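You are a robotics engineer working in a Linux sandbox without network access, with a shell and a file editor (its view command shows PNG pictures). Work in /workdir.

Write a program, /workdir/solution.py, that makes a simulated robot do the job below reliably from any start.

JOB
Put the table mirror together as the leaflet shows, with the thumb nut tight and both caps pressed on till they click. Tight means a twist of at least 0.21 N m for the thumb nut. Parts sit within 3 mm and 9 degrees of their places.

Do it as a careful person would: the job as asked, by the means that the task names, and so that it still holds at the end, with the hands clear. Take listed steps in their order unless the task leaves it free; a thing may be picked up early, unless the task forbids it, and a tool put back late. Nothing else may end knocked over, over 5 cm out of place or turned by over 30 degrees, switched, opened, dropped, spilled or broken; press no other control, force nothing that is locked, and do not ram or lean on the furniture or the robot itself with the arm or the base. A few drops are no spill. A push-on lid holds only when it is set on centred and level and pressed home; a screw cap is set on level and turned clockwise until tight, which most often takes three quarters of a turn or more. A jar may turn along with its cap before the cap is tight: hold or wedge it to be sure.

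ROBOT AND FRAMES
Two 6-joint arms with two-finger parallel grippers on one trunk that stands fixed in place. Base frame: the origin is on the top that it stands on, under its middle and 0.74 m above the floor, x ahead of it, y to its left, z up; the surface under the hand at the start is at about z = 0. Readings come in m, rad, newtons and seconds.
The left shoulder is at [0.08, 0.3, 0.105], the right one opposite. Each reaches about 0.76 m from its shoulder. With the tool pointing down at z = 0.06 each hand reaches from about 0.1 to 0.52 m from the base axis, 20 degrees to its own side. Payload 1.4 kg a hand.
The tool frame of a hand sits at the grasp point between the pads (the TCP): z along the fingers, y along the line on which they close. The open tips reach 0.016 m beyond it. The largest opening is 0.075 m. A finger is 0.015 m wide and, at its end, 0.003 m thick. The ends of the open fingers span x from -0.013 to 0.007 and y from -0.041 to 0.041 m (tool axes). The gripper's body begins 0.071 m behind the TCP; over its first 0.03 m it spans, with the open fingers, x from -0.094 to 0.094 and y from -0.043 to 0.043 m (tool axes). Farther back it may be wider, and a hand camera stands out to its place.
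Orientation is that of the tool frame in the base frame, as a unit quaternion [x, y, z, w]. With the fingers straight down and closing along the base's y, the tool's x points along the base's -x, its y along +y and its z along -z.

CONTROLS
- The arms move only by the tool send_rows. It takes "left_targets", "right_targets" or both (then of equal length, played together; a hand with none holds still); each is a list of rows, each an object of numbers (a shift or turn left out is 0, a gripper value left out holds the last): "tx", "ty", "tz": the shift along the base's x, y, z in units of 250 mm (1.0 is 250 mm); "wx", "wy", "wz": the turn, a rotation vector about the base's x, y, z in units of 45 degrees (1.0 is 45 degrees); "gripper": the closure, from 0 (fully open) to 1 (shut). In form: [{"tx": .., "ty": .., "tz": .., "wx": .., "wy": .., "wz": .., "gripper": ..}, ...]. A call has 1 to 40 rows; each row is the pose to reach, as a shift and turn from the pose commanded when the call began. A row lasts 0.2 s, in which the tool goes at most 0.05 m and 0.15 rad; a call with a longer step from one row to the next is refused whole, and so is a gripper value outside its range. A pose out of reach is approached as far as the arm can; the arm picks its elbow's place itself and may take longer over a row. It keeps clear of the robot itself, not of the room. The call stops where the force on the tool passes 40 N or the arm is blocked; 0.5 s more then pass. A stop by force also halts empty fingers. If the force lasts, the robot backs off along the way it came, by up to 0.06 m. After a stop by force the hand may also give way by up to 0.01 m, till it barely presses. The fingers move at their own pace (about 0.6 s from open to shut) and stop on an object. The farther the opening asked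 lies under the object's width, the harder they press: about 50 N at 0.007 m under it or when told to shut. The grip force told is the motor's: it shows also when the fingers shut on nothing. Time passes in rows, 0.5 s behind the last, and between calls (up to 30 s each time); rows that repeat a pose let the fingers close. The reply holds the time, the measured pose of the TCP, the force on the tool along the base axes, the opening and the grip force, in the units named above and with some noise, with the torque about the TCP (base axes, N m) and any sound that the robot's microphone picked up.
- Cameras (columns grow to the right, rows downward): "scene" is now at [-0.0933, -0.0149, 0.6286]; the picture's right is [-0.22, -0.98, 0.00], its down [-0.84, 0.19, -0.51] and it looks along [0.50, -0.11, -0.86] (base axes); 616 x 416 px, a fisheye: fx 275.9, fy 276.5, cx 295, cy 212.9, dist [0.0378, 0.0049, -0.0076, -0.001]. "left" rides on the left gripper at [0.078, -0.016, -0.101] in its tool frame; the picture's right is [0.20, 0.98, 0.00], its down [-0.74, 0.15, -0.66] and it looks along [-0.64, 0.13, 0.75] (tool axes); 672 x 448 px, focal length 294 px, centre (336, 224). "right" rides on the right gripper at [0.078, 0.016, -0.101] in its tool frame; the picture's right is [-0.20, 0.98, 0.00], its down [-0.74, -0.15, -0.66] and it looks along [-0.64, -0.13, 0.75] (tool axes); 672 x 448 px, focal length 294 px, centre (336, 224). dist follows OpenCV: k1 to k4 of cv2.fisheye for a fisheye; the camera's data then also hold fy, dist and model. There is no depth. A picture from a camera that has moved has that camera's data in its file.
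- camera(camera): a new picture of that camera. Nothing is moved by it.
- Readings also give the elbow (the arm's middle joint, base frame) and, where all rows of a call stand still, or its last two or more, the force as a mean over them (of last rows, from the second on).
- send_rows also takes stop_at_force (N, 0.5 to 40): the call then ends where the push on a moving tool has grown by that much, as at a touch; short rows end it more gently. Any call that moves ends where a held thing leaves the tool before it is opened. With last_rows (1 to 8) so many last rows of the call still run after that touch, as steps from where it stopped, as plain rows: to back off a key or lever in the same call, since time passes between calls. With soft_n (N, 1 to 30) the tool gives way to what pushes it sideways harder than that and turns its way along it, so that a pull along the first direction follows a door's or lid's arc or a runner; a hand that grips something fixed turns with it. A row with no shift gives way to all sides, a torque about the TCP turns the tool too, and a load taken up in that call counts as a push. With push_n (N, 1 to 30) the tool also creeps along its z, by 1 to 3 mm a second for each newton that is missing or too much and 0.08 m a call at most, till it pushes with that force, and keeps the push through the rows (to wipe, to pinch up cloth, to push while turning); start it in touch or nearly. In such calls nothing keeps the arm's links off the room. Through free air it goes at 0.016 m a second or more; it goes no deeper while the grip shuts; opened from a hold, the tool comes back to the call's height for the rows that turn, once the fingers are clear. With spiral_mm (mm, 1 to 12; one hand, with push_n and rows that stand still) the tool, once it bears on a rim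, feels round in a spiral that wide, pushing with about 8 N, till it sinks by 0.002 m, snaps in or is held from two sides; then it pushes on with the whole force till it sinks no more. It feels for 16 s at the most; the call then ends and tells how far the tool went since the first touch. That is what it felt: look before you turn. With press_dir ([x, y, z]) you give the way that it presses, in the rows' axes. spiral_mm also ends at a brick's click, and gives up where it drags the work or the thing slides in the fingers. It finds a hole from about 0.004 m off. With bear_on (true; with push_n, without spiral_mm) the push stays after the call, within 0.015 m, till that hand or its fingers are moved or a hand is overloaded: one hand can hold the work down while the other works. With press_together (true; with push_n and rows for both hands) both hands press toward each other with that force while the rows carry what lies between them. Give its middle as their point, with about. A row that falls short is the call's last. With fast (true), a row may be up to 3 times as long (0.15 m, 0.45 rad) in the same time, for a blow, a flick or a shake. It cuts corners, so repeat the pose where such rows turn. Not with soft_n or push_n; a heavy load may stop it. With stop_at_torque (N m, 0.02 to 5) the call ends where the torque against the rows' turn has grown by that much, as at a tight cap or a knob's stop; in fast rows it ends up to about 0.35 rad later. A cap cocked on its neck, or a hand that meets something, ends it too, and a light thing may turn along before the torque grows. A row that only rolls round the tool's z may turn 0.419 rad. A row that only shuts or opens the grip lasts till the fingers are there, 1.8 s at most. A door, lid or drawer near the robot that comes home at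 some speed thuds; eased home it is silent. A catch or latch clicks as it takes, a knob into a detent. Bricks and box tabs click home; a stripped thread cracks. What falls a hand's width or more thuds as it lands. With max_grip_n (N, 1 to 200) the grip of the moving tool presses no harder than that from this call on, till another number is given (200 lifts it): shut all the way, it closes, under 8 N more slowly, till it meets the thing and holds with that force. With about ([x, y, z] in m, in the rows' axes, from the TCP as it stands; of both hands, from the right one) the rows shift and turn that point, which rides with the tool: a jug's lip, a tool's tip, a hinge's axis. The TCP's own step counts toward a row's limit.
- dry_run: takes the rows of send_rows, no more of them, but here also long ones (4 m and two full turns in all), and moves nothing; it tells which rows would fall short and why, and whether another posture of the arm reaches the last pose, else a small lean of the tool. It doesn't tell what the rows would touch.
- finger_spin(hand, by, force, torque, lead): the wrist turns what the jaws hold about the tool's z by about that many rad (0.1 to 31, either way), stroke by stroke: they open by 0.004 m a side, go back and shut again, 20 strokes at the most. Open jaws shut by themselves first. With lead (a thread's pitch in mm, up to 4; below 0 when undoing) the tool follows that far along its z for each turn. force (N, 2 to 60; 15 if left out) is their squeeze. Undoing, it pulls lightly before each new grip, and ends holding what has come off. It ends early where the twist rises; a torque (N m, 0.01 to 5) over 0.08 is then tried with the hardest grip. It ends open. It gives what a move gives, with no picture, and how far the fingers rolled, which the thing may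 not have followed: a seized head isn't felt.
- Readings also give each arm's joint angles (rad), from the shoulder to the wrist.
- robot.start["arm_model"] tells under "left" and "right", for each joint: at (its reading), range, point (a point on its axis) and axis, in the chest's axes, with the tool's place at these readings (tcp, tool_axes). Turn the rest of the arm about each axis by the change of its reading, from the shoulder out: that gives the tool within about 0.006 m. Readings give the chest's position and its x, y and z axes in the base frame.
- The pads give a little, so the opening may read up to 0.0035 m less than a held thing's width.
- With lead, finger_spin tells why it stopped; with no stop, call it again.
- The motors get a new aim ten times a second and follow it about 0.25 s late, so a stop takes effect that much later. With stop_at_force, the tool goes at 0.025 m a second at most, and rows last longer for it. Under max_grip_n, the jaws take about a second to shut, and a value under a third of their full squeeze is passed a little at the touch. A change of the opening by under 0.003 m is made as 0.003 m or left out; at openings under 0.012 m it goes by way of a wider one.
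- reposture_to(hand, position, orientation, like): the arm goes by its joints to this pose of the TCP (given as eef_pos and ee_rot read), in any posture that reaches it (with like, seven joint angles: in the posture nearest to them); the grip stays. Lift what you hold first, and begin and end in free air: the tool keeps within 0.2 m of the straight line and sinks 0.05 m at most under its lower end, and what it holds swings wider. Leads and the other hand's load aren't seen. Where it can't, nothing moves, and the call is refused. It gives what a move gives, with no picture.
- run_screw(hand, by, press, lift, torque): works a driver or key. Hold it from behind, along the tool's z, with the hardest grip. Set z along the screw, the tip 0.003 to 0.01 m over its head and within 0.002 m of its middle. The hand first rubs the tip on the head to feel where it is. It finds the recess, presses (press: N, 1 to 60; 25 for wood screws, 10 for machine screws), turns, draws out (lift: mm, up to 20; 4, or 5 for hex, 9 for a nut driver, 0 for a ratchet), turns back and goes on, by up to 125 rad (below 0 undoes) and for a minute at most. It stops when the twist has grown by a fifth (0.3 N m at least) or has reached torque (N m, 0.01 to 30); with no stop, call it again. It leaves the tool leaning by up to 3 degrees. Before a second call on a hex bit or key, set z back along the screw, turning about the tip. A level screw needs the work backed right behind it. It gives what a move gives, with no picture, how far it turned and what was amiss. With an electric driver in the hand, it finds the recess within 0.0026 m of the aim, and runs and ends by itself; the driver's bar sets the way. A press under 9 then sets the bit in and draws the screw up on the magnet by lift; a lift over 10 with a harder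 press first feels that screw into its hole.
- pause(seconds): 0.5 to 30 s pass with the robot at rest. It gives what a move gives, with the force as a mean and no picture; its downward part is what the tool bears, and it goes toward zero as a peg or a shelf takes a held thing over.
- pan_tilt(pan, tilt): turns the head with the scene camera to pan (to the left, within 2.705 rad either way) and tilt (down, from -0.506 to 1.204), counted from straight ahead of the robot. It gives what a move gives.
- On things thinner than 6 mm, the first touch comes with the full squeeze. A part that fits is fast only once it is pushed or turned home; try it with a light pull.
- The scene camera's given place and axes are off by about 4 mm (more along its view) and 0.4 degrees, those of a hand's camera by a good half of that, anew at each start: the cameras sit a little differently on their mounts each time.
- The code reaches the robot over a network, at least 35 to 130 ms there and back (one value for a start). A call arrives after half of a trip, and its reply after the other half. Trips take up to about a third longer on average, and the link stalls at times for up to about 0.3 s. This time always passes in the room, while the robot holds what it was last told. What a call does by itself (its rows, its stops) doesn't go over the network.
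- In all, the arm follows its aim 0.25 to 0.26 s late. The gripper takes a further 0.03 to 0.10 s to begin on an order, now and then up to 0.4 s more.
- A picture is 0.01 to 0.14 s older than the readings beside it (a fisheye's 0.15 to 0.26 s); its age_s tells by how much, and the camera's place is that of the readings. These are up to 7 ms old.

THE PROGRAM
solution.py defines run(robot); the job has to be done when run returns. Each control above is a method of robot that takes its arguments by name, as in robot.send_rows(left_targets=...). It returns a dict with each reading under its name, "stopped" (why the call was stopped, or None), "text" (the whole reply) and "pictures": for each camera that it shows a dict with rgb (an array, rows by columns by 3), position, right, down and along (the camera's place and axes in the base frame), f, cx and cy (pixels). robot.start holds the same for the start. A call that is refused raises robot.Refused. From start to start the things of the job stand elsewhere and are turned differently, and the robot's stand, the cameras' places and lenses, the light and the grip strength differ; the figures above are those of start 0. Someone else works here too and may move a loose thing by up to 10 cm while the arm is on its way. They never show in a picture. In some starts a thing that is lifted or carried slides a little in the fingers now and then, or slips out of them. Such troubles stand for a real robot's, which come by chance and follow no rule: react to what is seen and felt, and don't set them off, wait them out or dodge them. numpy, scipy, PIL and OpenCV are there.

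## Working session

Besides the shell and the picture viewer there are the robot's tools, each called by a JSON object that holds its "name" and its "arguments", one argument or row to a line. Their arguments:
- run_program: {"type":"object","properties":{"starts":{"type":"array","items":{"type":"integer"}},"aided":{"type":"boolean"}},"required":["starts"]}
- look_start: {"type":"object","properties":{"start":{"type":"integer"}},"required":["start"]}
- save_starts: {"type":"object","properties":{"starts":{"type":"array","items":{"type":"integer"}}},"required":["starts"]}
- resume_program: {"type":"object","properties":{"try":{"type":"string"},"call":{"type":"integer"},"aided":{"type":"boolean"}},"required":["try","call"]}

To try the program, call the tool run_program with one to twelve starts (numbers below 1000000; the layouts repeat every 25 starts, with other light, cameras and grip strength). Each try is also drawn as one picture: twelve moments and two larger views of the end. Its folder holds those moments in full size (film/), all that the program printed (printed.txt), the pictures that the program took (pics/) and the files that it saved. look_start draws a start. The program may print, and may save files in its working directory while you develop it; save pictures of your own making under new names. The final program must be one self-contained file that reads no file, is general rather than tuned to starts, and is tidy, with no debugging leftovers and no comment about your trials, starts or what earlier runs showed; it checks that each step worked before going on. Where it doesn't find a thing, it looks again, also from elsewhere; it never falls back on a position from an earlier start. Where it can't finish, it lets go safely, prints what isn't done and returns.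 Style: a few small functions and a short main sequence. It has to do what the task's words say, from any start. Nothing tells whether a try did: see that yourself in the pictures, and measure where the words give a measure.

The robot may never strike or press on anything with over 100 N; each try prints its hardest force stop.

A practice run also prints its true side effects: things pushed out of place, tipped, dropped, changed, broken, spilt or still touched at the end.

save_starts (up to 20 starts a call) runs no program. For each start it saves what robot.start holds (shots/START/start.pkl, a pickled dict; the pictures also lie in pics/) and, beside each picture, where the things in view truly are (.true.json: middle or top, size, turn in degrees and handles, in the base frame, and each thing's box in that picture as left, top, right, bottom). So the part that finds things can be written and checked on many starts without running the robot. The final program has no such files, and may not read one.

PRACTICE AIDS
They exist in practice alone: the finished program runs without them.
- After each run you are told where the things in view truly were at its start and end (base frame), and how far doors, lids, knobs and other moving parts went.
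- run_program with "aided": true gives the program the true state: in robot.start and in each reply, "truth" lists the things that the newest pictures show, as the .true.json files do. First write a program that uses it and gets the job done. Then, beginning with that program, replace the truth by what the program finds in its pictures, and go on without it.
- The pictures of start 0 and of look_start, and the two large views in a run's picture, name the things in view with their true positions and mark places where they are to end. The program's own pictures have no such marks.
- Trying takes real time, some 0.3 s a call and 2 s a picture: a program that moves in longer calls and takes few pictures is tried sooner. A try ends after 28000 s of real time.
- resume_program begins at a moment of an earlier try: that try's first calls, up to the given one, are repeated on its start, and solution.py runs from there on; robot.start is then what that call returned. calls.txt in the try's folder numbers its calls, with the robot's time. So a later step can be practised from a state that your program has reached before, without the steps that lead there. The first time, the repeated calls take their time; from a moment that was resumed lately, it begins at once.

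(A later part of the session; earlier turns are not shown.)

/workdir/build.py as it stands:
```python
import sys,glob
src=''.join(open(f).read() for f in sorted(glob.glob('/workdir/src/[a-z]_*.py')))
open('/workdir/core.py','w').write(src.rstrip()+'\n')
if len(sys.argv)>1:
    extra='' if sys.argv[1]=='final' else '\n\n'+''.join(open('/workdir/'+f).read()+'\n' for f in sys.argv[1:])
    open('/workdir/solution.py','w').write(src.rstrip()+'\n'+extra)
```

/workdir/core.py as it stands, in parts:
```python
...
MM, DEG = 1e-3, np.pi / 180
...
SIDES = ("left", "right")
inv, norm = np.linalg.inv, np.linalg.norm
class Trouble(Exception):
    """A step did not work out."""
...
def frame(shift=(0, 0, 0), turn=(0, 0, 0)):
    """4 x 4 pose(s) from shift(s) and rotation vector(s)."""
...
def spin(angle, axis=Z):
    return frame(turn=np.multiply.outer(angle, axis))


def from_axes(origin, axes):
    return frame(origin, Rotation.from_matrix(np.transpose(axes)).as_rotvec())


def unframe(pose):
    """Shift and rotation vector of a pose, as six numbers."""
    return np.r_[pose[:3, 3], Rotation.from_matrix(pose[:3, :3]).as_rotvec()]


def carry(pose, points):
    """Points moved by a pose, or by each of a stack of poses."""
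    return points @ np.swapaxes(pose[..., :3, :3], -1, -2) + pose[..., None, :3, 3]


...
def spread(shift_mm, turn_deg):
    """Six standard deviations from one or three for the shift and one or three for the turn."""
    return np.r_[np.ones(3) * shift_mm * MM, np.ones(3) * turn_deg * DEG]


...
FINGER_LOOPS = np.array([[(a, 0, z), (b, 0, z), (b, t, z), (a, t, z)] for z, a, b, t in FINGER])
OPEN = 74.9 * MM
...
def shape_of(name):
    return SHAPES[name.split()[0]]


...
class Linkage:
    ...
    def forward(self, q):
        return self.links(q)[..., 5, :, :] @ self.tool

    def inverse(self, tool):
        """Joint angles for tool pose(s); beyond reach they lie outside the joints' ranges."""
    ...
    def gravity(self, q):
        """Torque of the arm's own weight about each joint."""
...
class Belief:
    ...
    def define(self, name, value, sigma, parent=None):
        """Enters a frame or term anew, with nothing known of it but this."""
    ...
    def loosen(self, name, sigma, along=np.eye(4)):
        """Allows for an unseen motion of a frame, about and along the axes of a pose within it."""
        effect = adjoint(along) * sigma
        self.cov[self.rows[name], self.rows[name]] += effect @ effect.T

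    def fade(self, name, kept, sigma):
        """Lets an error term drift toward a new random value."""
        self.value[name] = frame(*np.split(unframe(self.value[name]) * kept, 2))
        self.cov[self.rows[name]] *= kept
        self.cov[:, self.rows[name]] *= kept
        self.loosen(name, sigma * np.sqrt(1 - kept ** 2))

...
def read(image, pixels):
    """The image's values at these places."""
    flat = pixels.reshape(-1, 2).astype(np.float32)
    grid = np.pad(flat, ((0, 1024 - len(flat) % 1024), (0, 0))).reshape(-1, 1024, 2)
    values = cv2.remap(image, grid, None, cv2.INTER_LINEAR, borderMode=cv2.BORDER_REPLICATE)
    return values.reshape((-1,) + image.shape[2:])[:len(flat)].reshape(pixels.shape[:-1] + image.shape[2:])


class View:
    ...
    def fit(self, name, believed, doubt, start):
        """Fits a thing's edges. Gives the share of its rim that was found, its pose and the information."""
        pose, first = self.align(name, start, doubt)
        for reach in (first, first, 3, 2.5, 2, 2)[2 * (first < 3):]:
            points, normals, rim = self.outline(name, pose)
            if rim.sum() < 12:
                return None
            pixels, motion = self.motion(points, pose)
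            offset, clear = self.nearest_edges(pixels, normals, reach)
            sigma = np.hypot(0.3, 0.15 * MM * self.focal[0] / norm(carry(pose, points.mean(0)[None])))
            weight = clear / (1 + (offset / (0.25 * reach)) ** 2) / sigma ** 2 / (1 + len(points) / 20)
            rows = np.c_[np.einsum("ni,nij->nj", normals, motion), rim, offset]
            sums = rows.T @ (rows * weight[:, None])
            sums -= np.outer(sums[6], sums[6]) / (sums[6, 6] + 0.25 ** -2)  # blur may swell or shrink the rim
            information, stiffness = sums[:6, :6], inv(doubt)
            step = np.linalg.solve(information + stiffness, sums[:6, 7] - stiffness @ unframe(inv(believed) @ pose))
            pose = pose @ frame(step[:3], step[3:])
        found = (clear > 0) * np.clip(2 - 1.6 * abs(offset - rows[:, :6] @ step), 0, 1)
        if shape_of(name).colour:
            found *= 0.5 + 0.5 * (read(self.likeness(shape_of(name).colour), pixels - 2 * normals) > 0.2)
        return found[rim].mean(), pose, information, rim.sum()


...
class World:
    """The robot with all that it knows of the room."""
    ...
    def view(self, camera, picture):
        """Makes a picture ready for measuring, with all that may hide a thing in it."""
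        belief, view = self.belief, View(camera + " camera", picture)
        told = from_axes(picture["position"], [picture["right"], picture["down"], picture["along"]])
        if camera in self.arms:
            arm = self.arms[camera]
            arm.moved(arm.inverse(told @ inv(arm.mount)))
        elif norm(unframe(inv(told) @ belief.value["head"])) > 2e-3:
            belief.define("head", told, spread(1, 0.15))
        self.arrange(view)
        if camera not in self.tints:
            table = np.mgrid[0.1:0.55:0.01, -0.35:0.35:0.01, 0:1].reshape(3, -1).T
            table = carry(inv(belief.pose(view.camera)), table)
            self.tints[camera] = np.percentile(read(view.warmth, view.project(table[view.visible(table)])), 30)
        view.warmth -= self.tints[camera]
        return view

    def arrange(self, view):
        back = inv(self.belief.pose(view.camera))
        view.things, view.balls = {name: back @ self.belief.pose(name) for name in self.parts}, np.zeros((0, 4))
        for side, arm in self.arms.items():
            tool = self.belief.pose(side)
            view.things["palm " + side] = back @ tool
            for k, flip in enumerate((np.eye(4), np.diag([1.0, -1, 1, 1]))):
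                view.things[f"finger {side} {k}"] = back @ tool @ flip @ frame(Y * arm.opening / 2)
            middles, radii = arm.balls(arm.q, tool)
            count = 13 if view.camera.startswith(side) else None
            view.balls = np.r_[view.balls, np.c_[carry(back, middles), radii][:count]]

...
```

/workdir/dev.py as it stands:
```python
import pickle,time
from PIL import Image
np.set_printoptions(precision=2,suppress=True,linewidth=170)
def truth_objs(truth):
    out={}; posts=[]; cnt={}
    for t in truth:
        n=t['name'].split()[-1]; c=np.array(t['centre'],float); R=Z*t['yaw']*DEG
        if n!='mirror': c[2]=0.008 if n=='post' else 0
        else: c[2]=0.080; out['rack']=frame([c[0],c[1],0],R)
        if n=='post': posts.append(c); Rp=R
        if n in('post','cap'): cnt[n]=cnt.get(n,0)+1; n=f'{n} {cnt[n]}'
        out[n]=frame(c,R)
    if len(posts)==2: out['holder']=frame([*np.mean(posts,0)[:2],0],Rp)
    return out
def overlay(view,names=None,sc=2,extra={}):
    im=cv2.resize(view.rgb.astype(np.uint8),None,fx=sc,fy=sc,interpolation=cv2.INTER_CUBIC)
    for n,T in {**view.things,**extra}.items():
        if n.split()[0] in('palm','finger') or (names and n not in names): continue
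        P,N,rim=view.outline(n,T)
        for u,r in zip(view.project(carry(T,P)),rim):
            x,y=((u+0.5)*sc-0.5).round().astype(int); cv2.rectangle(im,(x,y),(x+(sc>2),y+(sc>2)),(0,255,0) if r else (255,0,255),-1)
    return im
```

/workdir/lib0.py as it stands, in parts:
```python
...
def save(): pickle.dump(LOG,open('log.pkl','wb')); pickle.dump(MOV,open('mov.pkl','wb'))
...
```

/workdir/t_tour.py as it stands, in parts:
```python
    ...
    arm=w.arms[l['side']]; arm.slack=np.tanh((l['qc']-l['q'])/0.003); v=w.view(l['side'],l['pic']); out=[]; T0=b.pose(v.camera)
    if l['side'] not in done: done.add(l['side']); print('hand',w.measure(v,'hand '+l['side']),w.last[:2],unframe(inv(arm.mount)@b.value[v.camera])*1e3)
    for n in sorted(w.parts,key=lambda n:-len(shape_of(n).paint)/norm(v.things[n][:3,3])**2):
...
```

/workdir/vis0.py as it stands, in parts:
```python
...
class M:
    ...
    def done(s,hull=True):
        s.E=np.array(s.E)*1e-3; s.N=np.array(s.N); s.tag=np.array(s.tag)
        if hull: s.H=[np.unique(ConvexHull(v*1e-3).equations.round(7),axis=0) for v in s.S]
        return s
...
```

```bash
cd /workdir; sed -i "s/done.add(l\['side'\]); print/done.add(l['side']); v.things={}; print/" t_tour.py; timeout 550 python t_tour.py 009_start30 0 10 45
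```

```text
hand True (np.float64(0.8852822732338917), np.int64(377)) [ 0.    1.13  2.34  1.19 -0.06  0.89]
0 r 6.8mm 1.99 rac 0.87/126 mir 0.88/130
1 r 3.3mm 0.69 foo 0.87/147 !nut 0.57/63
2 r 7.0mm 0.59 foo 0.96/191 mir 0.97/64 cap 0.85/98 !nut 0.56/56 cap 0.85/85
3 r 2.7mm 0.29 foo 0.95/162 pos 0.82/131 hol 0.89/116 cap 0.95/56
4 r 0.2mm 0.19 rac 0.91/51 cap 0.74/86
5 r 0.9mm 0.22 foo 1.00/190 hol 0.90/122 pos 0.77/117 pos 0.88/118 col 0.93/83 !nut 0.52/79 cap 0.76/89
6 r 0.2mm 0.19 foo 0.95/156 pos 0.78/194 hol 0.85/130 col 0.94/118
7 r 1.6mm 0.08 foo 0.79/125 rac 0.96/91 pos 0.89/148 hol 0.95/75 pos 0.92/80 col 0.91/92 !nut 0.56/88 cap 0.88/117
8 r 0.2mm 0.01 nut 0.75/99
9 r 0.0mm 0.06 rac 0.86/21 !nut 0.60/73 cap 0.73/84
10 r 0.7mm 0.18 foo 0.85/203 col 0.89/52
11 r 0.3mm 0.19 foo 0.93/204 !nut 0.67/52
12 r 0.4mm 0.10 foo 0.95/185 col 0.77/111 !nut 0.62/100
13 r 0.7mm 0.11 foo 1.00/140 pos 0.90/60 col 0.87/79 !nut 0.54/60 cap 0.80/77
14 r 0.7mm 0.09 foo 0.99/186 col 0.97/14 cap 0.86/71
15 r 1.2mm 0.09 foo 0.92/211 pos 0.76/99 cap 0.89/132 nut 0.65/108 col 0.74/25 cap 0.93/14
16 r 0.6mm 0.09 foo 0.98/212 pos 0.72/109 hol 0.87/107 col 0.83/127 cap 0.93/114
17 r 0.6mm 0.07 foo 0.97/220 rac 0.93/76 mir 0.89/35 cap 0.80/122 !nut 0.60/84 cap 0.89/117 col 0.81/82
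18 r 0.7mm 0.09 foo 0.96/214 pos 0.74/110 hol 0.87/109 col 0.85/127 cap 0.91/98
19 r 0.6mm 0.07 rac 0.86/44 cap 0.82/102 !nut 0.55/70
20 r 1.0mm 0.18 rac 0.91/70 mir 0.84/42
21 r 1.4mm 0.20 foo 0.93/193 hol 0.90/145 pos 0.85/85 pos 0.80/108 cap 0.81/96 col 0.92/85 !nut 0.42/36 cap 0.88/96
22 r 0.7mm 0.12 foo 0.95/223 rac 0.95/31 pos 0.77/56 !nut 0.59/116 cap 0.79/45 col 0.85/92 cap 0.95/108
23 r 0.7mm 0.06 foo 1.00/138 pos 0.83/85 hol 0.83/33 col 0.94/105 !nut 0.26/45 cap 0.91/93
24 r 0.2mm 0.06 foo 0.88/228 !nut 0.50/70 cap 0.88/93
25 r 0.3mm 0.12 col 0.90/95 nut 0.69/109 cap 0.86/75
26 r 0.2mm 0.07 rac 0.80/159 mir 0.88/115
27 r 0.4mm 0.08 rac 0.89/67 mir 0.93/20 cap 0.84/80 !nut 0.58/61
28 r 0.4mm 0.07 cap 0.82/40
29 r 0.4mm 0.08 foo 0.94/228 col 0.85/104 cap 0.92/115
30 r 0.4mm 0.10 rac 0.90/60 mir 0.88/23
31 r 0.4mm 0.11 rac 0.92/35 cap 0.88/120 !nut 0.63/78
32 r 0.2mm 0.02 foo 0.86/227 pos 0.77/118 !cap 0.63/72
33 r 1.4mm 0.18 foo 0.91/220 pos 0.75/158 col 0.89/119 cap 0.75/51
34 r 0.4mm 0.04 foo 0.93/187 pos 0.82/132 hol 0.87/119 col 0.97/50
35 r 0.5mm 0.08 rac 0.85/44 cap 0.81/83 !nut 0.56/69
36 r 0.4mm 0.05 foo 0.91/47 mir 0.95/95 !nut 0.52/75 cap 0.90/92
37 r 0.5mm 0.10 foo 0.99/188 mir 0.78/20 !nut 0.63/59 cap 0.87/101 cap 0.85/55
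38 r 0.2mm 0.13 foo 0.99/226 rac 0.83/35 !nut 0.56/102 cap 0.89/109 cap 0.87/30
39 r 0.2mm 0.05 rac 0.84/22 cap 0.78/85 !nut 0.62/74
40 r 0.5mm 0.07 rac 0.79/98 !mir 0.53/40
hand True (np.float64(0.9014422426789473), np.int64(370)) [-1.9   2.86 -0.62 -2.05 -1.44 -0.82]
41 l 7.7mm 2.94 hol 0.80/110 pos 0.79/126 pos 0.79/117
42 l 1.7mm 0.15 foo 1.00/37 hol 0.86/146 pos 0.85/110 pos 0.71/103 cro 0.89/148
43 l 2.2mm 0.82 foo 0.99/106
44 l 1.5mm 0.18 foo 0.92/208 rac 0.93/127 hol 0.89/105 mir 0.96/85 !nut 0.59/87 col 0.83/86 cap 0.76/104
45 l 0.9mm 0.30 foo 0.92/220 hol 0.84/140 pos 0.78/58 !nut 0.66/67 cap 0.84/85
46 l 0.4mm 0.22 foo 1.00/85 col 0.97/51 !nut 0.55/66
47 l 0.3mm 0.13 foo 0.83/208 hol 0.91/25 pos 0.88/59 cap 0.70/91
48 l 0.4mm 0.13 foo 0.91/179 hol 0.88/18 pos 0.79/196
49 l 1.3mm 0.27 foo 0.95/189 hol 0.87/130 pos 0.91/141 pos 0.82/135
50 l 1.4mm 0.31 foo 0.88/219 hol 0.90/67 pos 0.66/224 cap 0.72/110
51 l 1.1mm 0.03 foo 1.00/132 hol 0.84/77 col 0.90/108
52 l 1.6mm 0.17 foo 0.90/59 col 0.90/84 !mir 0.39/65 !nut 0.60/83
53 l 0.5mm 0.06 foo 0.94/153 cap 0.84/60 col 0.94/113 !nut 0.62/58
54 l 0.3mm 0.05 foo 0.94/138 cap 0.71/65
55 l 1.4mm 0.15 hol 0.97/98 foo 0.94/128 pos 0.81/176 col 0.92/92 !cap 0.53/30
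56 l 0.2mm 0.05 foo 0.99/202
57 l 0.1mm 0.08 foo 0.93/221 hol 0.91/146 pos 0.78/96 pos 0.76/133 cap 0.86/30
58 l 0.1mm 0.02 foo 0.84/191
59 l 0.4mm 0.28 foo 0.77/199 hol 0.85/127 pos 0.77/88 cap 0.76/135 col 0.77/47 nut 0.66/120 cap 0.82/22
60 l 0.4mm 0.11 foo 1.00/65 col 0.90/141 !nut 0.65/70 cap 0.82/70
61 l 0.8mm 0.06 foo 1.00/64 hol 0.87/129 pos 0.69/111 pos 0.76/104 cro 0.92/137 col 0.93/126
62 l 0.5mm 0.13 foo 0.83/210 hol 0.83/139 pos 0.71/107 cro 0.88/102 pos 0.75/102 !cap 0.43/102 nut 0.73/60
63 l 0.3mm 0.22 foo 0.82/186 pos 0.91/69 nut 0.71/64 cap 0.87/76
64 l 0.1mm 0.04 foo 0.70/221 cap 0.85/95 !nut 0.60/83 cap 0.82/51
65 l 0.6mm 0.17 foo 1.00/53 mir 0.97/31 !nut 0.45/76 cap 0.84/57
66 l 1.0mm 0.12 foo 0.83/198 hol 0.94/72 pos 0.85/129 pos 0.85/123 cap 0.85/99
67 l 0.4mm 0.07 foo 0.98/53 col 0.97/141 !nut 0.26/34
68 l 0.9mm 0.22 foo 0.92/187 col 0.94/117 cap 0.88/33 !nut 0.66/66 cap 0.81/56
69 l 0.1mm 0.04 foo 0.85/229 cap 0.69/115
70 l 0.5mm 0.09 foo 0.85/149 hol 0.94/52 pos 0.83/46 mir 0.84/28 col 0.89/82 !nut 0.39/71 cap 0.82/85
71 l 0.9mm 0.15 foo 0.89/207 hol 0.89/130 pos 0.77/107 pos 0.88/87 cap 0.87/127 !nut 0.53/31
72 l 0.4mm 0.07 foo 0.77/197 hol 0.88/148 pos 0.67/189 pos 0.73/117 cap 0.85/109
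73 l 0.1mm 0.05 foo 0.85/225 hol 0.84/135 pos 0.77/181 pos 0.79/103
74 l 0.7mm 0.15 hol 0.78/65 pos 0.83/89 pos 0.84/115 cap 0.84/115
75 l 0.2mm 0.11 foo 0.71/216 pos 0.79/102 !nut 0.57/106 cap 0.90/115
76 l 0.6mm 0.22 foo 1.00/87 hol 0.84/136 pos 0.69/45 pos 0.72/103 cro 0.85/183 col 0.86/128
77 l 0.5mm 0.18 foo 1.00/107 hol 0.89/59 pos 0.73/138 pos 1.00/22 col 0.95/85 !nut 0.47/68 cap 0.78/68
78 l 0.3mm 0.03 foo 0.90/217 col 0.91/118 !nut 0.61/64 cap 0.83/55
79 l 0.1mm 0.03 foo 0.88/219 hol 0.81/34 !pos 0.64/83 pos 0.77/134
80 l 0.2mm 0.09 foo 0.69/223 hol 0.94/52 pos 0.78/102 cap 0.72/141
81 l 1.1mm 0.22 foo 0.78/227 mir 0.89/20 col 0.84/84 cap 0.85/123 !nut 0.59/88 cap 0.92/75
19.650981903076172
foot [ 0.39  2.07 -0.08  0.02 -0.01  0.42]
column [-0.91  1.56  0.02 -0.01 -0.01  8.56]
crossbar [ 2.27  2.32 -0.02 -0.01 -0.03  0.36]
post 1 [ 0.88  3.09 -0.35  0.25  0.06  0.83]
post 2 [ 0.98 -1.63 -0.41  0.11  0.04  1.  ]
rack [1.69 0.72 0.   0.23 0.12 0.39]
mirror [ 1.58  0.28  0.2  -0.5  -3.24 -0.22]
nut [-1.07 -1.86 -0.01  0.04  0.01 -1.53]
cap 1 [ 1.58  0.48  0.08 -0.08  0.01 -0.03]
cap 2 [-0.24 -2.17  0.06 -0.   -0.03 -0.04]
leaflet [ 0.16  0.82 -0.1  -0.11  0.02 -1.4 ]
holder [ 1.09  0.66 -0.05  0.13  0.03  0.33]
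left base [ -1.76  -3.66  -0.92  -2.   -10.64  -1.05]
left offset [ 4.16  1.31 -3.79  2.52 39.8  28.59]
left sag [0.   0.67 0.97 4.69 9.28 1.09]
left slack [-1.78 -0.63 -0.52 -0.5  -1.97 -1.02]
left [-1.03  0.47  0.29 -0.15 -2.04 -2.6 ]
left camera [  76.09  -16.62 -101.14 -603.53 -486.44 1297.63]
right base [ -4.91  -1.11  -3.95  -4.28 -13.12   1.79]
right offset [  7.74   0.36  -4.93 -16.79  13.8   21.69]
right sag [0.   0.97 0.91 2.14 8.64 0.89]
right slack [-2.72 -0.61 -0.21 -0.4  -0.77 -1.01]
right [ 0.41 -0.26  0.09  0.76  0.74 -0.6 ]
right camera [  77.54   16.62 -100.7  -519.07 -622.89 1684.26]
```

```bash
cd /workdir; python -c "
from PIL import Image
a=[Image.open(f'/tmp/o{i}.png') for i in (0,45)]
im=Image.new('RGB',(1344,1792)); [im.paste(x,(0,896*k)) for k,x in enumerate(a)]; im.save('/tmp/a.png')"
```

```text
(no output)
```

View /tmp/a.png

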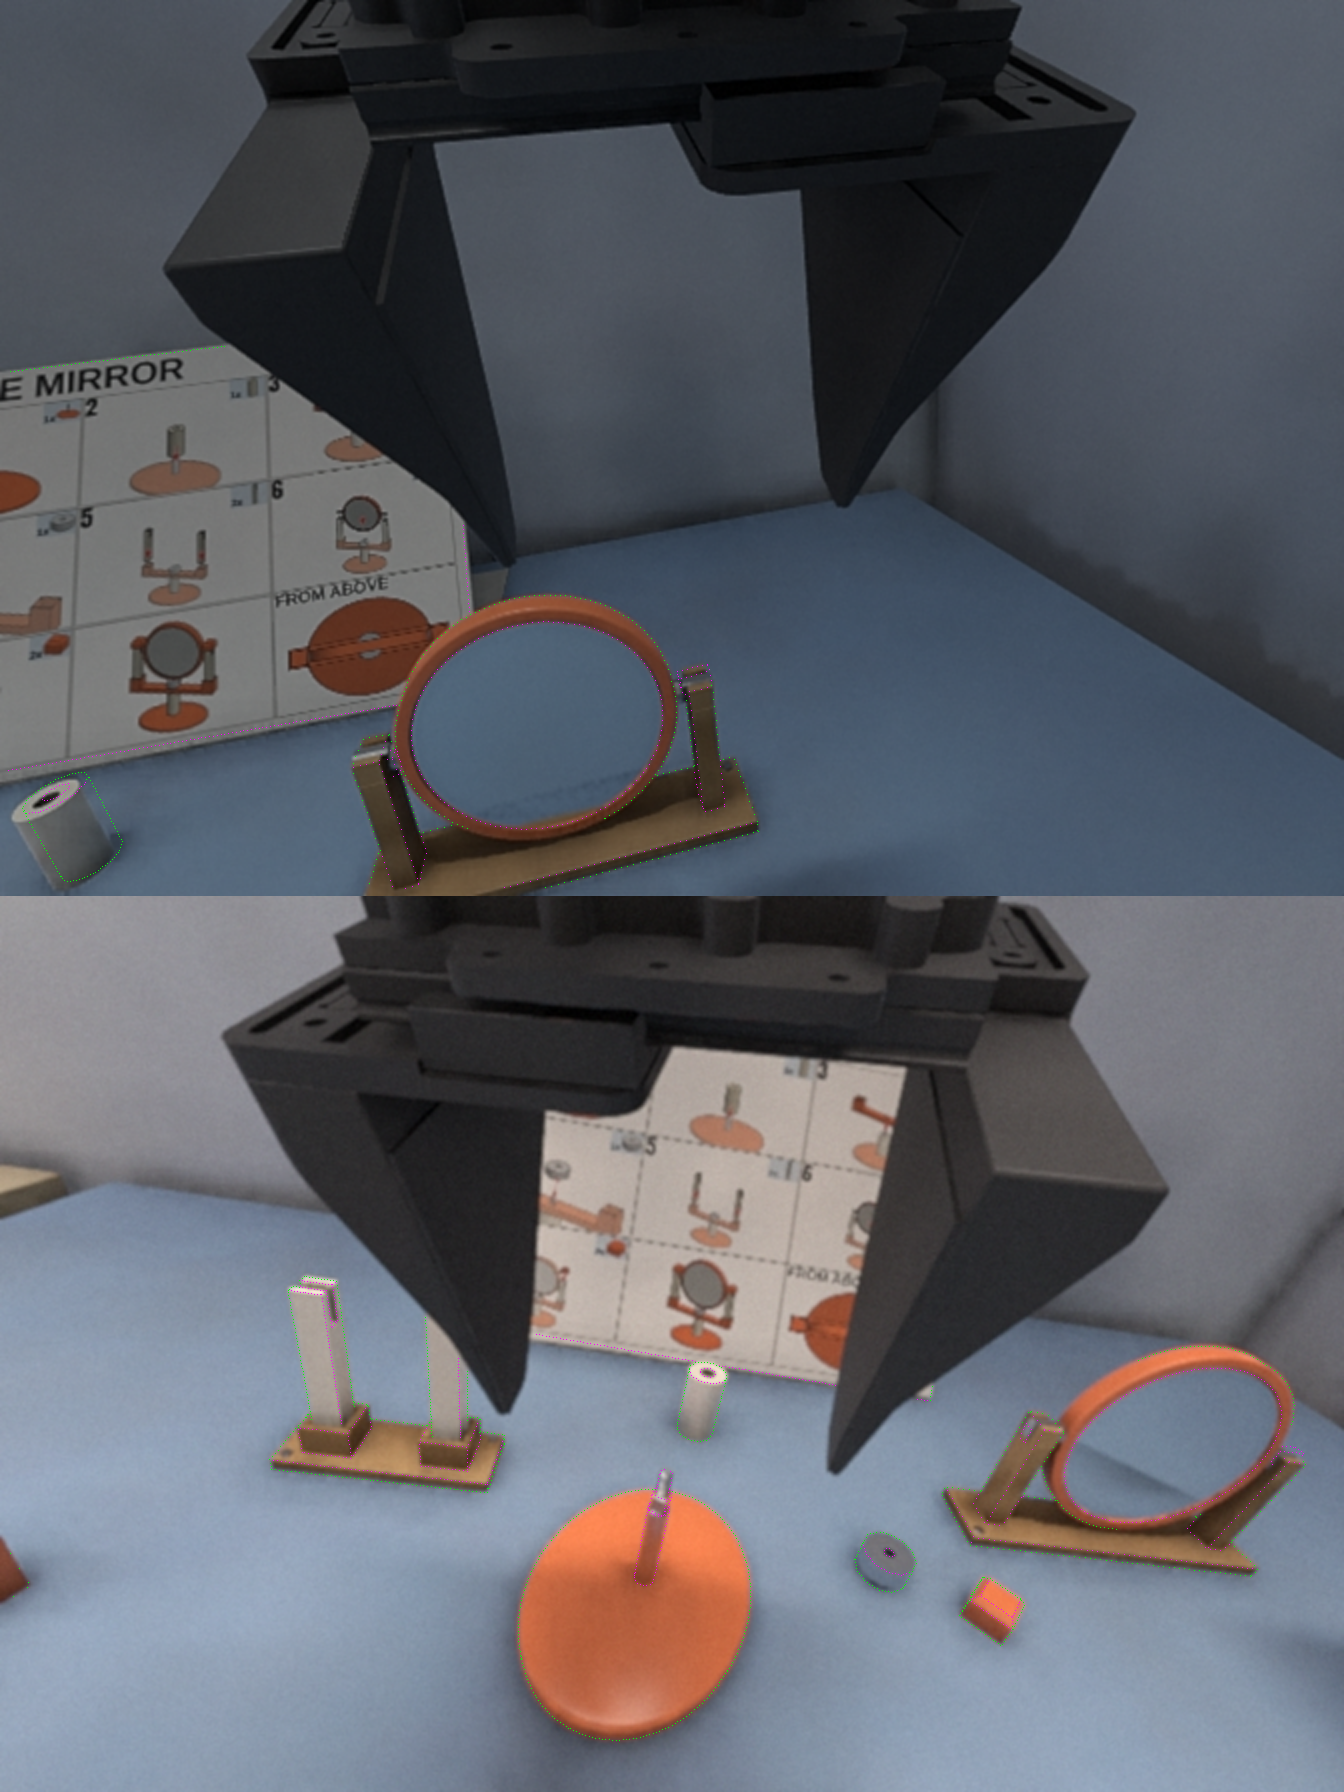

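```bash
cd /workdir; cat > src/f_hand.py <<'E'
def between(stops, count):
    """Evenly spaced points from each stop to the next."""
    return np.vstack([np.linspace(a, b, count) for a, b in zip(stops, stops[1:])])


# Balls (middle and radius) that cover the gripper behind its fingers, and the mast of the head.
PALM = np.array([(x, y, -85, 17) for x in (-80, -55, -30, -5) for y in (-48, -24, 0, 24, 48)]
                + [(-44, 0, -115, 36), (-44, 0, -145, 36), (15, 0, -112, 20), (45, 0, -116, 20)]) * MM
MAST = np.linspace((0, 0, 0, 0.035), (-0.08, 0, 0.4, 0.03), 12)
FINGER_POINTS = np.vstack([between(np.r_[loop, loop[:1]], 2 + int(np.ptp(loop[:, 0]) / 12))
                           for loop in between(FINGER_LOOPS, 3).reshape(-1, 4, 3)[1::2]]) * MM
PLAY = spread(0.4, 0.08)


class Arm(Linkage):
    """One arm with its gripper. q are its readings; angles are what the joints truly have."""

    def __init__(self, start, side, belief):
        super().__init__(start, side)
        self.side, self.belief, self.held = side, belief, None
        self.q, self.opening = self.inverse(self.start_tool), start[side + "_grip_width"]
        self.heading, self.slack, self.pressed = np.zeros(6), np.zeros(6), np.zeros(6)
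        picture = start["pictures"][side]
        self.mount = inv(self.start_tool) @ camera_pose(picture)
        belief.arms[side] = self
        belief.define(side + " base", frame(), spread(0, 0))
        belief.loosen(side + " base", spread(3, [0.7, 1.2, 0.7]), frame(self.pivots[0]))
        belief.define(side + " offset", np.zeros(6), np.full(6, 0.025))
        belief.define(side + " sag", np.array([0, 0.9, 2, 4, 6, 1]) * 1e-3, np.array([0.1, 1, 1, 3, 3, 1]) * 1e-3)
        belief.define(side + " slack", -np.array([2.5, 0.8, 0.5, 0.5, 1, 1]) * 1e-3, np.r_[1.5, [0.7] * 5] * 1e-3)
        belief.define(side, frame(), PLAY, side + " base")
        belief.define(side + " camera", self.mount, spread(2, 0.3), side)
        belief.define("hand " + side, frame(), spread(0.15, 0.1), side)

    def terms(self, q):
        return (self.side + " offset", 1), (self.side + " sag", self.gravity(q)), (self.side + " slack", self.slack)

    def bend(self, q):
        """True joint angles less the readings."""
        return sum(self.belief.value[term] * factor for term, factor in self.terms(q))

    def angles(self):
        return self.q + self.bend(self.q)

    def tool_at(self, angles):
        return self.belief.value[self.side + " base"] @ self.forward(angles) @ self.belief.value[self.side]

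    def solve(self, tool):
        return self.inverse(inv(self.belief.value[self.side + " base"]) @ tool @ inv(self.belief.value[self.side]))

    def room_to_move(self, angles):
        return self.leeway(angles - self.bend(self.q))

    def moved(self, q):
        """Takes in new readings."""
        change, self.q = q - self.q, q
        self.slack = np.clip(self.slack + change / np.maximum(-self.belief.value[self.side + " slack"], 1e-3), -1, 1)
        self.belief.fade(self.side, np.exp(-min(norm(change), 0.01) * 8 - norm(change) * 3), PLAY)

    def balls(self, angles):
        """Middles and radii of balls over base and upper arm (8), forearm (8), palm and camera."""
        joints = carry(self.links(angles), self.pivots[:, None])[..., 0, :]
        share = np.eye(6)
        links = np.r_[share[:1], between(share[1:4], 7), share[4:5]] @ joints
        hand = np.r_[PALM, [np.r_[self.mount[:3, 3] - 16 * MM * self.mount[:3, 2], 26 * MM]]]
        middles = np.concatenate([links, carry(self.tool_at(angles), hand[:, :3])], -2)
        return middles, np.r_[[0.05] * 8, [0.042] * 8, hand[:, 3]]


E
python - <<'E'
s=open('/workdir/src/a_frames.py').read()
s=s.replace('''def unframe(pose):''','''def camera_pose(picture):
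    return from_axes(picture["position"], [picture["right"], picture["down"], picture["along"]])


def unframe(pose):''')
open('/workdir/src/a_frames.py','w').write(s)
s=open('/workdir/src/g_world.py').read()
s=s.replace('''told = from_axes(picture["position"], [picture["right"], picture["down"], picture["along"]])''','told = camera_pose(picture)')
s=s.replace('''            middles, radii = arm.balls(arm.q, tool)
            count = 13 if view.camera.startswith(side) else None
            view.balls = np.r_[view.balls, np.c_[carry(back, middles), radii][:count]]''','''            middles, radii = arm.balls(arm.angles())
            count = 14 if view.camera.startswith(side) else None
            view.balls = np.r_[view.balls, np.c_[carry(back, middles), radii][:count]]''')
s=s.replace('''for name in self.parts}, np.zeros((0, 4))''','''for name in self.parts}, MAST.copy()
        view.balls[:, :3] = carry(back, MAST[:, :3])''')
open('/workdir/src/g_world.py','w').write(s)
s=open('/workdir/src/e_vision.py').read()
s=s.replace('''        if shape_of(name).colour:
            found *=''','''        if shape_of(name).colour not in (None, "grey"):
            found *=''')
open('/workdir/src/e_vision.py','w').write(s)
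E
cat > src/h_plan.py <<'E'
# ---------------------------------------------------------------- planning

class Room:
    """Height map of what stands on the table, grown cell by cell so that balls can be looked up."""

    CELL, CORNER, SIZE = 2.5 * MM, np.array([-0.35, -0.8]), (540, 640)

    def __init__(self, world, poses):
        self.arms = world.arms
        heights = world.walls.copy()
        for name, pose in poses.items():
            points = carry(pose, shape_of(name).points)
            np.maximum.at(heights, self.cells(points), (points[:, 2] / MM).astype(np.int16))
        maps, kernels = [heights], [cv2.getStructuringElement(k, (3, 3)) for k in (cv2.MORPH_CROSS, cv2.MORPH_RECT)]
        for k in range(28):
            maps.append(cv2.dilate(maps[-1], kernels[k % 2]))
        self.maps = np.array(maps)

    @classmethod
    def cells(cls, points):
        cells = np.clip(np.round((points[..., :2] - cls.CORNER) / cls.CELL), 0, np.array(cls.SIZE) - 1).astype(int)
        return cells[..., 0], cells[..., 1]

    @classmethod
    def walls(cls, leaflet, places):
        """Bars the space behind the leaflet, and all that is not near a place where work is done."""
        inside = np.ones(cls.SIZE, np.uint8)
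        cv2.fillConvexPoly(inside, cv2.convexHull(np.int32(np.c_[cls.cells(places)[::-1]])), 0)
        barred = cv2.distanceTransform(inside, cv2.DIST_L2, 5) * cls.CELL > 0.12
        grid = np.moveaxis(np.indices(cls.SIZE), 0, -1) * cls.CELL + cls.CORNER
        return (barred | ((grid - leaflet[:2, 3]) @ leaflet[:2, 1] > 0.1)).astype(np.int16) * 1000

    def above(self, points, radii):
        """Height of balls over what is under or beside them."""
        growth = np.clip(np.ceil(radii / self.CELL - 0.01), 0, len(self.maps) - 1).astype(int)
        return points[..., 2] - self.maps[(growth, *self.cells(points))] * MM

    def free(self, arm, angles, margin, opening, load=None, other=None):
        """Which postures keep this margin to the room, and are clear of the robot itself."""
        margin = np.reshape(margin, (-1, 1))
        points = [(FINGER_POINTS + Y * width / 2) * [1, sign, 1] for width in np.ravel(opening) for sign in (-1, 1)]
        points = carry(arm.tool_at(angles), np.vstack(points + ([] if load is None else [load])))
        middles, radii = arm.balls(angles)
        free = (self.above(points, margin) > margin - 2 * MM).all(1)
        free &= (self.above(middles[:, 4:], radii[4:] + margin) > radii[4:] + margin).all(1)
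        partner = self.arms[SIDES[arm.side == "left"]]
        fixed = np.r_[np.column_stack(partner.balls(partner.angles() if other is None else other)), MAST]
        middles, radii = np.hstack([middles, points[:, ::12]]), np.r_[radii, np.full(len(points[0, ::12]), 0.005)]
        gaps = cdist(middles.reshape(-1, 3), fixed[:, :3]) - fixed[:, 3]
        free &= (gaps.min(1).reshape(len(angles), -1) > radii + 0.012 + margin).all(1)
        own = norm(middles[:, 16:, None] - middles[:, None, :6], axis=-1).min(2) - radii[0] - radii[16:]
        return free & (own > 0.004).all(1) & (arm.room_to_move(angles) > 0.035)

    def route(self, arm, goal, opening, load):
        """Joint waypoints from the arm's posture to the goal."""
        ends = np.array([arm.angles(), goal])
        tips = arm.tool_at(ends)[:, :3, 3]

        def free(angles):
            away = cdist(arm.tool_at(angles)[:, :3, 3], tips).min(1)
            return self.free(arm, angles, np.clip(0.3 * away, 2 * MM, 14 * MM), opening, load) | (away < 8 * MM)

        def joined(a, b):
            return free(np.linspace(a, b, int(norm((b - a) * reach) / 0.008) + 3)[1:-1]).all()

        reach, rng = np.array([0.4, 0.4, 0.35, 0.25, 0.2, 0.12]), np.random.default_rng(0)
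        if joined(*ends):
            return [goal]
        for width in (0.15, 0.3, 0.5, 0.8):
            nodes = ends[0] + np.diff(ends, axis=0) * rng.uniform(-0.2, 1.2, (700, 1)).clip(0, 1)
            nodes += rng.normal(size=nodes.shape) * width * rng.uniform(0.2, 1, (700, 1))
            nodes = np.r_[ends, nodes[free(nodes)][:150]]
            costs, sound = cdist(nodes * reach, nodes * reach) ** 1.2 + 0.02, set()
            costs[0, 1] = costs[1, 0] = 0
            for _ in range(120):
                before, path = dijkstra(costs, indices=1, return_predecessors=True)[1], [0]
                while before[path[-1]] >= 0:
                    path.append(before[path[-1]])
                legs = [leg for leg in zip(path, path[1:]) if leg not in sound]
                for a, b in legs:
                    if joined(nodes[a], nodes[b]):
                        sound.add((a, b))
                    else:
                        costs[a, b] = costs[b, a] = 0
                if len(path) > 1 and sound.issuperset(legs):
                    return list(nodes[path[1:]])
        raise Trouble(f"no free way for the {arm.side} arm")


def grasps(name, height, yaws, pitches, radius=0):
    """Tool poses in a part's frame, by style and by the part's symmetry; the height is the pads'."""
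    turns = spin(np.arange(shape_of(name).symmetry) * 2 * np.pi / shape_of(name).symmetry)
    return np.array([turns @ frame(Z * height * MM, Z * yaw * DEG) @ spin(np.pi - pitch * DEG, Y)
                     @ frame(-Z * (8 + radius) * MM) for yaw in yaws for pitch in pitches])


PITCHES = (0, 12, 24, 36, -15, -30)
GRASPS = {
    "foot": grasps("foot", 50, range(0, 180, 20), (0, 20, 35)),
    "column": grasps("column", 33, [15], (0, 15, 30, 45)),
    "crossbar": grasps("crossbar", 9.5, [0], PITCHES),
    "nut": grasps("nut", 11, [15], (0, 20, 38)),
    "post": grasps("post", 42, [0, 90], (0, 15, 25, 35, 45, -20, -35)),
    "mirror": grasps("mirror", 0, [0], (20, 30, 40, 50, 60, -30, -45), 50),
    "cap": grasps("cap", 10, [0], (15, 22, 30, 38, -20, -32)),
}
WIDTH = {"foot": 10, "column": 25.5, "crossbar": 23, "nut": 29, "post": 16, "mirror": 12.6, "cap": 22.8}
# The steps in the leaflet's order: the part's seat on the foot (x, z), and how far it travels into it.
SEATS = {"column": (0, 15, 72), "crossbar": (0, 65, 22), "nut": (0, 74.5, 12.5),
         "post 1": (80, 74.5, 22), "post 2": (-80, 74.5, 22), "mirror": (0, 159.5, 22),
         "cap 1": (80, 163, 13.5), "cap 2": (-80, 163, 13.5)}
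LIFT = {"post": 30, "mirror": 28}
HOVER = 14 * MM
EXITS = np.array([(0, 0, -1), (0.6, 0, -0.8), (1, 0, -0.2), (-0.6, 0, -0.8)])


def kind(name):
    return name.split()[0]


def seat_of(step):
    return frame(np.array([SEATS[step][0], 0, SEATS[step][1]]) * MM)


def gape(name):
    """How far the fingers open beside a part."""
    return (WIDTH[kind(name)] + 20) * MM


def effort(arm, tools, lift, room=None, name=None, other=None):
    """How awkward it is to hold the tool at these poses and straight above; infinite where it can't be."""
    low, high = arm.solve(tools), arm.solve(frame(Z * lift) @ tools)
    leeway = np.minimum(arm.room_to_move(low), arm.room_to_move(high))
    cost = np.where(leeway > 0.07, 0.06 / np.clip(leeway - 0.04, 0.01, 0.4), np.inf)
    cost += 1.5 * norm(tools[..., :2, 3] - arm.pivots[0, :2], axis=-1) + 0.3 * (1 + tools[..., 2, 2])
    cost += 0.3 * (tools[..., 2, 0] > 0.1)
    fine = np.isfinite(cost)
    if room and fine.any():
        openings = WIDTH[kind(name)] * MM, gape(name)
        cost[fine] += np.where(room.free(arm, low[fine], 2 * MM, openings, other=other)
                               & room.free(arm, high[fine], 2 * MM, openings[0], other=other), 0, np.inf)
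    return cost


def efforts(world, name, poses, lift, room=None):
    """Effort of holding a part at these poses, by arm and style of grasp."""
    tools = poses[..., None, None, :, :] @ GRASPS[kind(name)]
    return np.stack([effort(arm, tools, lift, room, name, PARK).min(-1) for arm in world.arms.values()], -2)


def seat_efforts(world, step, seats, room=None):
    cost = efforts(world, step, seats, SEATS[step][2] * MM + HOVER, room)
    if step == "nut":
        cost[..., 1:] = np.inf  # it is turned about the tool's own axis
    return cost


def pick_efforts(world, name, poses, room):
    return efforts(world, name, poses, LIFT.get(kind(name), 45) * MM, room)


def least(costs):
    return costs.min((-1, -2))


def spots(world, name, poses):
    """Poses on the table, on a grid, in which a part would stand clear of these others."""
    turns = np.arange(0, 360 / shape_of(name).symmetry, 15 if name == "foot" else 30) * DEG
    places = frame(np.mgrid[0.1:0.5:0.025, -0.35:0.36:0.025, 0:1].reshape(3, -1, 1).transpose(1, 2, 0), Z * turns[:, None])
    places, room = places.reshape(-1, 4, 4), Room(world, poses)
    points = carry(places, shape_of(name).points[::12])
    bases = np.array([arm.pivots[0, :2] for arm in world.arms.values()] + [(0, 0)])
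    apart = cdist(points[..., :2].reshape(-1, 2), bases).reshape(len(places), -1, 3).min(1) > (0.11, 0.11, 0.06)
    return places[apart.all(1) & (room.above(points * [1, 1, 0], np.array(0.012)) >= 0).all(1)]


def choose_site(world):
    """Where the foot should stand so that every step is within easy reach."""
    poses = world.poses()
    foot = poses.pop("foot")
    sites = np.r_[[foot], spots(world, "foot", poses)]
    picks = {name: pick_efforts(world, name, pose, Room(world, world.poses(name)))
             for name, pose in world.poses().items() if kind(name) in GRASPS}

    def step_cost(step, sites, room=None):
        seat = seat_efforts(world, step, sites @ seat_of(step), room)
        direct = np.min([least(seat + pick) for name, pick in picks.items() if kind(name) == kind(step)], 0)
        return direct if kind(step) in LIFT else np.minimum(direct, least(seat) + 2.5)

    costs = np.zeros(len(sites))
    for step in reversed(SEATS):
        live = np.isfinite(costs)
        costs[live] += step_cost(step, sites[live]) if live.any() else 0
    costs[0] -= 2
    ranked = []
    for k in np.argsort(costs)[:min(np.isfinite(costs).sum(), 60)]:
        cost, scene = 0, dict(poses)
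        if k:
            cost = 0.5 + least(picks["foot"] + pick_efforts(world, "foot", sites[k], Room(world, scene)))
        scene["foot"] = sites[k]
        for step in SEATS:
            if np.isfinite(cost):
                del scene[step]
                cost += step_cost(step, sites[k], Room(world, scene))
                scene[step] = sites[k] @ seat_of(step)
        ranked += [(cost, k)] * bool(np.isfinite(cost))
        if len(ranked) == 4:
            break
    if not ranked:
        raise Trouble("no place on the table suits all steps")
    return sites[min(ranked)[1]]


PARK = np.array([0, -0.45, 2.15, 1.25, np.pi / 2, 0])


E
cat >> src/g_world.py <<'E'
    def poses(self, *without):
        return {name: self.belief.pose(name) for name in self.parts if name not in without}


E
python build.py; cat >> dev.py <<'E'
def from_truth(w,things,noise=None):
    b=w.belief
    for n,T in truth_objs(things).items():
        sy=shape_of(n).symmetry; s=spread([3,3,0.1],[0.1,0.1,{12:10,4:30}.get(sy,3)])
        if n.startswith('post'): s=spread([3,3,0.3],[2,2,3])
        if n=='mirror': s=spread([3,3,0.3],[1.5,0.3,3])
        b.define(n,T,s); w.parts.append(n)
    places=np.array([T[:3,3] for T in w.poses().values()]+[a.start_tool[:3,3] for a in w.arms.values()]+[(-0.1,0.35,0),(-0.1,-0.35,0)])
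    w.walls=Room.walls(b.pose('leaflet'),places)
E
cat > t_site.py <<'E'
import sys,json
from core import *
exec(open('dev.py').read())
for s in eval(sys.argv[1]):
    st=pickle.load(open(f'shots/{s}/start.pkl','rb'))
    class R: start=st
    th=json.load(open(f'shots/{s}/pics/000_scene.true.json'))['things']
    names=[t['name'] for t in th]
    if 'leaflet' not in names: th.append(dict(name='leaflet',centre=[0.61,-0.1,0],yaw=-90))
    if 'thumb nut' not in names: th.append(dict(name='nut',centre=[0.45,-0.35,0],yaw=0))
    if names.count('post cap')<2: th.append(dict(name='cap',centre=[0.48,-0.2,0],yaw=0))
    w=World(R); from_truth(w,th); t=time.time(); room=Room(w,w.poses())
    if s==0: print(w.arms['left'].forward(PARK))
    pk=[bool(room.free(a,PARK[None],14*MM,OPEN,other=PARK)[0]) for a in w.arms.values()]
    picks={n:pick_efforts(w,n,T,Room(w,w.poses(n))) for n,T in w.poses().items() if kind(n) in GRASPS}
    try: site=choose_site(w)
    except Trouble as e: print(s,e,{n:round(least(p),1) for n,p in picks.items()}); continue
    out=[]
    for step in SEATS:
        c=seat_efforts(w,step,site@seat_of(step))+picks[step]; a,k=np.unravel_index(c.argmin(),c.shape); G=GRASPS[kind(step)][k,0]
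        out.append(f"{step[:3]} {'LR'[a]}{np.degrees(np.arcsin(-G[2,0])):.0f} {c.min():.1f}" if np.isfinite(c.min()) else f"{step[:3]} relay{'!!' if np.isinf(least(picks[step])) else ''}")
    print(s,pk,f'{time.time()-t:.1f}s',site[:2,3],f'{unframe(site)[5]/DEG:.0f}','stay' if np.allclose(site,w.belief.pose('foot')) else 'move','|'.join(out))
E
timeout 550 python t_site.py "range(25)"
```

```text
[[-0.98  0.    0.19  0.22]
 [ 0.    1.    0.    0.3 ]
 [-0.19  0.   -0.98  0.13]
 [ 0.    0.    0.    1.  ]]
0 [False, True] 5.6s [ 0.3  -0.25] 0 move col R15 1.2|cro R12 1.2|nut R0 1.5|pos R25 1.4|pos R25 1.3|mir R40 1.6|cap R30 1.5|cap R38 1.3
1 [False, False] 6.7s [0.3  0.28] 0 move col L15 1.1|cro L12 1.2|nut L0 1.4|pos L25 1.2|pos L35 1.1|mir L60 1.9|cap L38 1.6|cap L38 1.6
2 [False, False] 7.3s [ 0.15 -0.07] 90 move col R15 1.2|cro relay|nut R0 1.3|pos L25 1.2|pos R35 1.5|mir R50 1.6|cap R30 1.4|cap R38 1.8
3 [False, False] 6.8s [ 0.2  -0.07] 90 move col R15 1.1|cro R12 1.0|nut relay|pos L25 1.2|pos R35 1.4|mir R50 1.6|cap R30 1.2|cap R38 1.4
4 [False, True] 2.2s [0.12 0.  ] 90 move col R15 1.3|cro relay|nut R0 1.3|pos L15 1.4|pos L25 1.5|mir L50 1.8|cap L38 1.3|cap R38 1.6
5 [False, False] 3.4s [0.12 0.05] 90 move col L30 1.5|cro L12 1.0|nut R0 1.7|pos L25 1.2|pos L25 1.4|mir L50 1.7|cap L38 1.5|cap L30 1.2
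6 [False, False] 5.9s [ 0.2  -0.02] 90 move col L15 1.2|cro R12 1.4|nut R0 1.2|pos L25 1.2|pos R25 1.5|mir R50 1.7|cap R38 1.7|cap R22 1.7
7 [False, True] 7.3s [ 0.15 -0.05] 90 move col R15 1.1|cro L12 1.2|nut R0 1.2|pos L25 1.3|pos R35 1.5|mir L60 2.3|cap L30 1.4|cap R38 1.4
8 no place on the table suits all steps {'foot': np.float64(0.7), 'column': np.float64(0.4), 'crossbar': np.float64(0.5), 'post 1': np.float64(0.7), 'post 2': np.float64(0.8), 'mirror': np.float64(1.6), 'nut': np.float64(0.5), 'cap 1': np.float64(0.9), 'cap 2': np.float64(0.6)}
9 [False, True] 8.2s [0.18 0.08] 90 move col L15 1.1|cro L12 1.1|nut L0 1.5|pos L25 1.3|pos L25 1.4|mir L50 1.8|cap R38 1.4|cap R15 2.7
10 no place on the table suits all steps {'foot': np.float64(0.7), 'column': np.float64(0.4), 'crossbar': np.float64(0.8), 'post 1': np.float64(0.6), 'post 2': np.float64(0.7), 'mirror': np.float64(inf), 'nut': np.float64(1.0), 'cap 1': np.float64(0.4), 'cap 2': np.float64(0.6)}
11 [False, False] 2.7s [0.12 0.03] 90 move col L15 1.3|cro relay!!|nut R0 1.7|pos L25 1.2|pos L25 1.4|mir L50 1.8|cap L38 1.4|cap R38 1.2
12 no place on the table suits all steps {'foot': np.float64(0.7), 'column': np.float64(0.6), 'crossbar': np.float64(0.8), 'post 1': np.float64(0.6), 'post 2': np.float64(0.7), 'mirror': np.float64(1.0), 'nut': np.float64(inf), 'cap 1': np.float64(0.8), 'cap 2': np.float64(0.7)}
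13 [False, True] 3.1s [ 0.15 -0.05] 90 move col R15 1.2|cro R12 1.0|nut R0 1.4|pos L25 1.2|pos R35 1.4|mir R50 1.6|cap R38 1.7|cap R38 1.5
14 [False, False] 4.5s [ 0.3  -0.25] 0 move col R15 1.1|cro R0 1.4|nut R0 1.6|pos R25 1.6|pos R25 1.5|mir R50 1.6|cap R30 1.4|cap relay!!
15 [False, False] 7.7s [ 0.12 -0.05] 90 move col R30 1.5|cro R24 1.5|nut R0 1.4|pos L25 1.2|pos R25 1.3|mir R40 1.6|cap R30 1.6|cap R38 1.1
16 [False, False] 3.5s [ 0.3  -0.25] 0 move col R15 1.2|cro relay!!|nut R0 1.5|pos R25 1.3|pos R25 1.2|mir R40 1.5|cap R30 1.5|cap R38 1.3
17 [False, True] 5.7s [ 0.15 -0.07] 90 move col L15 1.4|cro L12 1.3|nut relay|pos L25 1.2|pos R35 1.5|mir R50 1.6|cap R30 1.3|cap R38 1.5
18 no place on the table suits all steps {'foot': np.float64(0.8), 'column': np.float64(0.6), 'crossbar': np.float64(0.8), 'post 1': np.float64(0.5), 'post 2': np.float64(0.5), 'mirror': np.float64(1.1), 'nut': np.float64(0.7), 'cap 1': np.float64(1.0), 'cap 2': np.float64(0.9)}
19 [False, False] 3.8s [ 0.15 -0.05] 90 move col R15 1.2|cro L24 1.2|nut relay|pos L25 1.2|pos R35 1.4|mir R50 1.6|cap R30 1.7|cap R38 1.3
20 [False, False] 6.3s [0.15 0.08] 90 move col L15 1.1|cro L24 1.4|nut relay|pos L35 1.3|pos L25 1.4|mir L60 2.1|cap R38 1.5|cap R30 1.2
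21 no place on the table suits all steps {'foot': np.float64(0.6), 'column': np.float64(0.9), 'crossbar': np.float64(0.5), 'post 1': np.float64(0.7), 'post 2': np.float64(0.8), 'mirror': np.float64(1.6), 'nut': np.float64(0.8), 'cap 1': np.float64(0.6), 'cap 2': np.float64(0.8)}
22 [False, False] 7.7s [ 0.28 -0.25] 0 move col R15 1.2|cro R0 1.9|nut relay|pos R25 1.3|pos R35 1.2|mir R50 1.4|cap R30 1.4|cap R38 1.4
23 [False, False] 10.5s [ 0.15 -0.05] 90 move col R15 1.3|cro L12 1.4|nut R0 1.1|pos L25 1.3|pos R35 1.5|mir L60 2.3|cap R30 1.4|cap R38 1.1
24 [False, False] 4.1s [0.12 0.  ] 90 move col L15 1.3|cro R12 1.0|nut R0 1.6|pos L25 1.1|pos L25 1.4|mir R50 1.7|cap R30 1.4|cap R38 1.2
```

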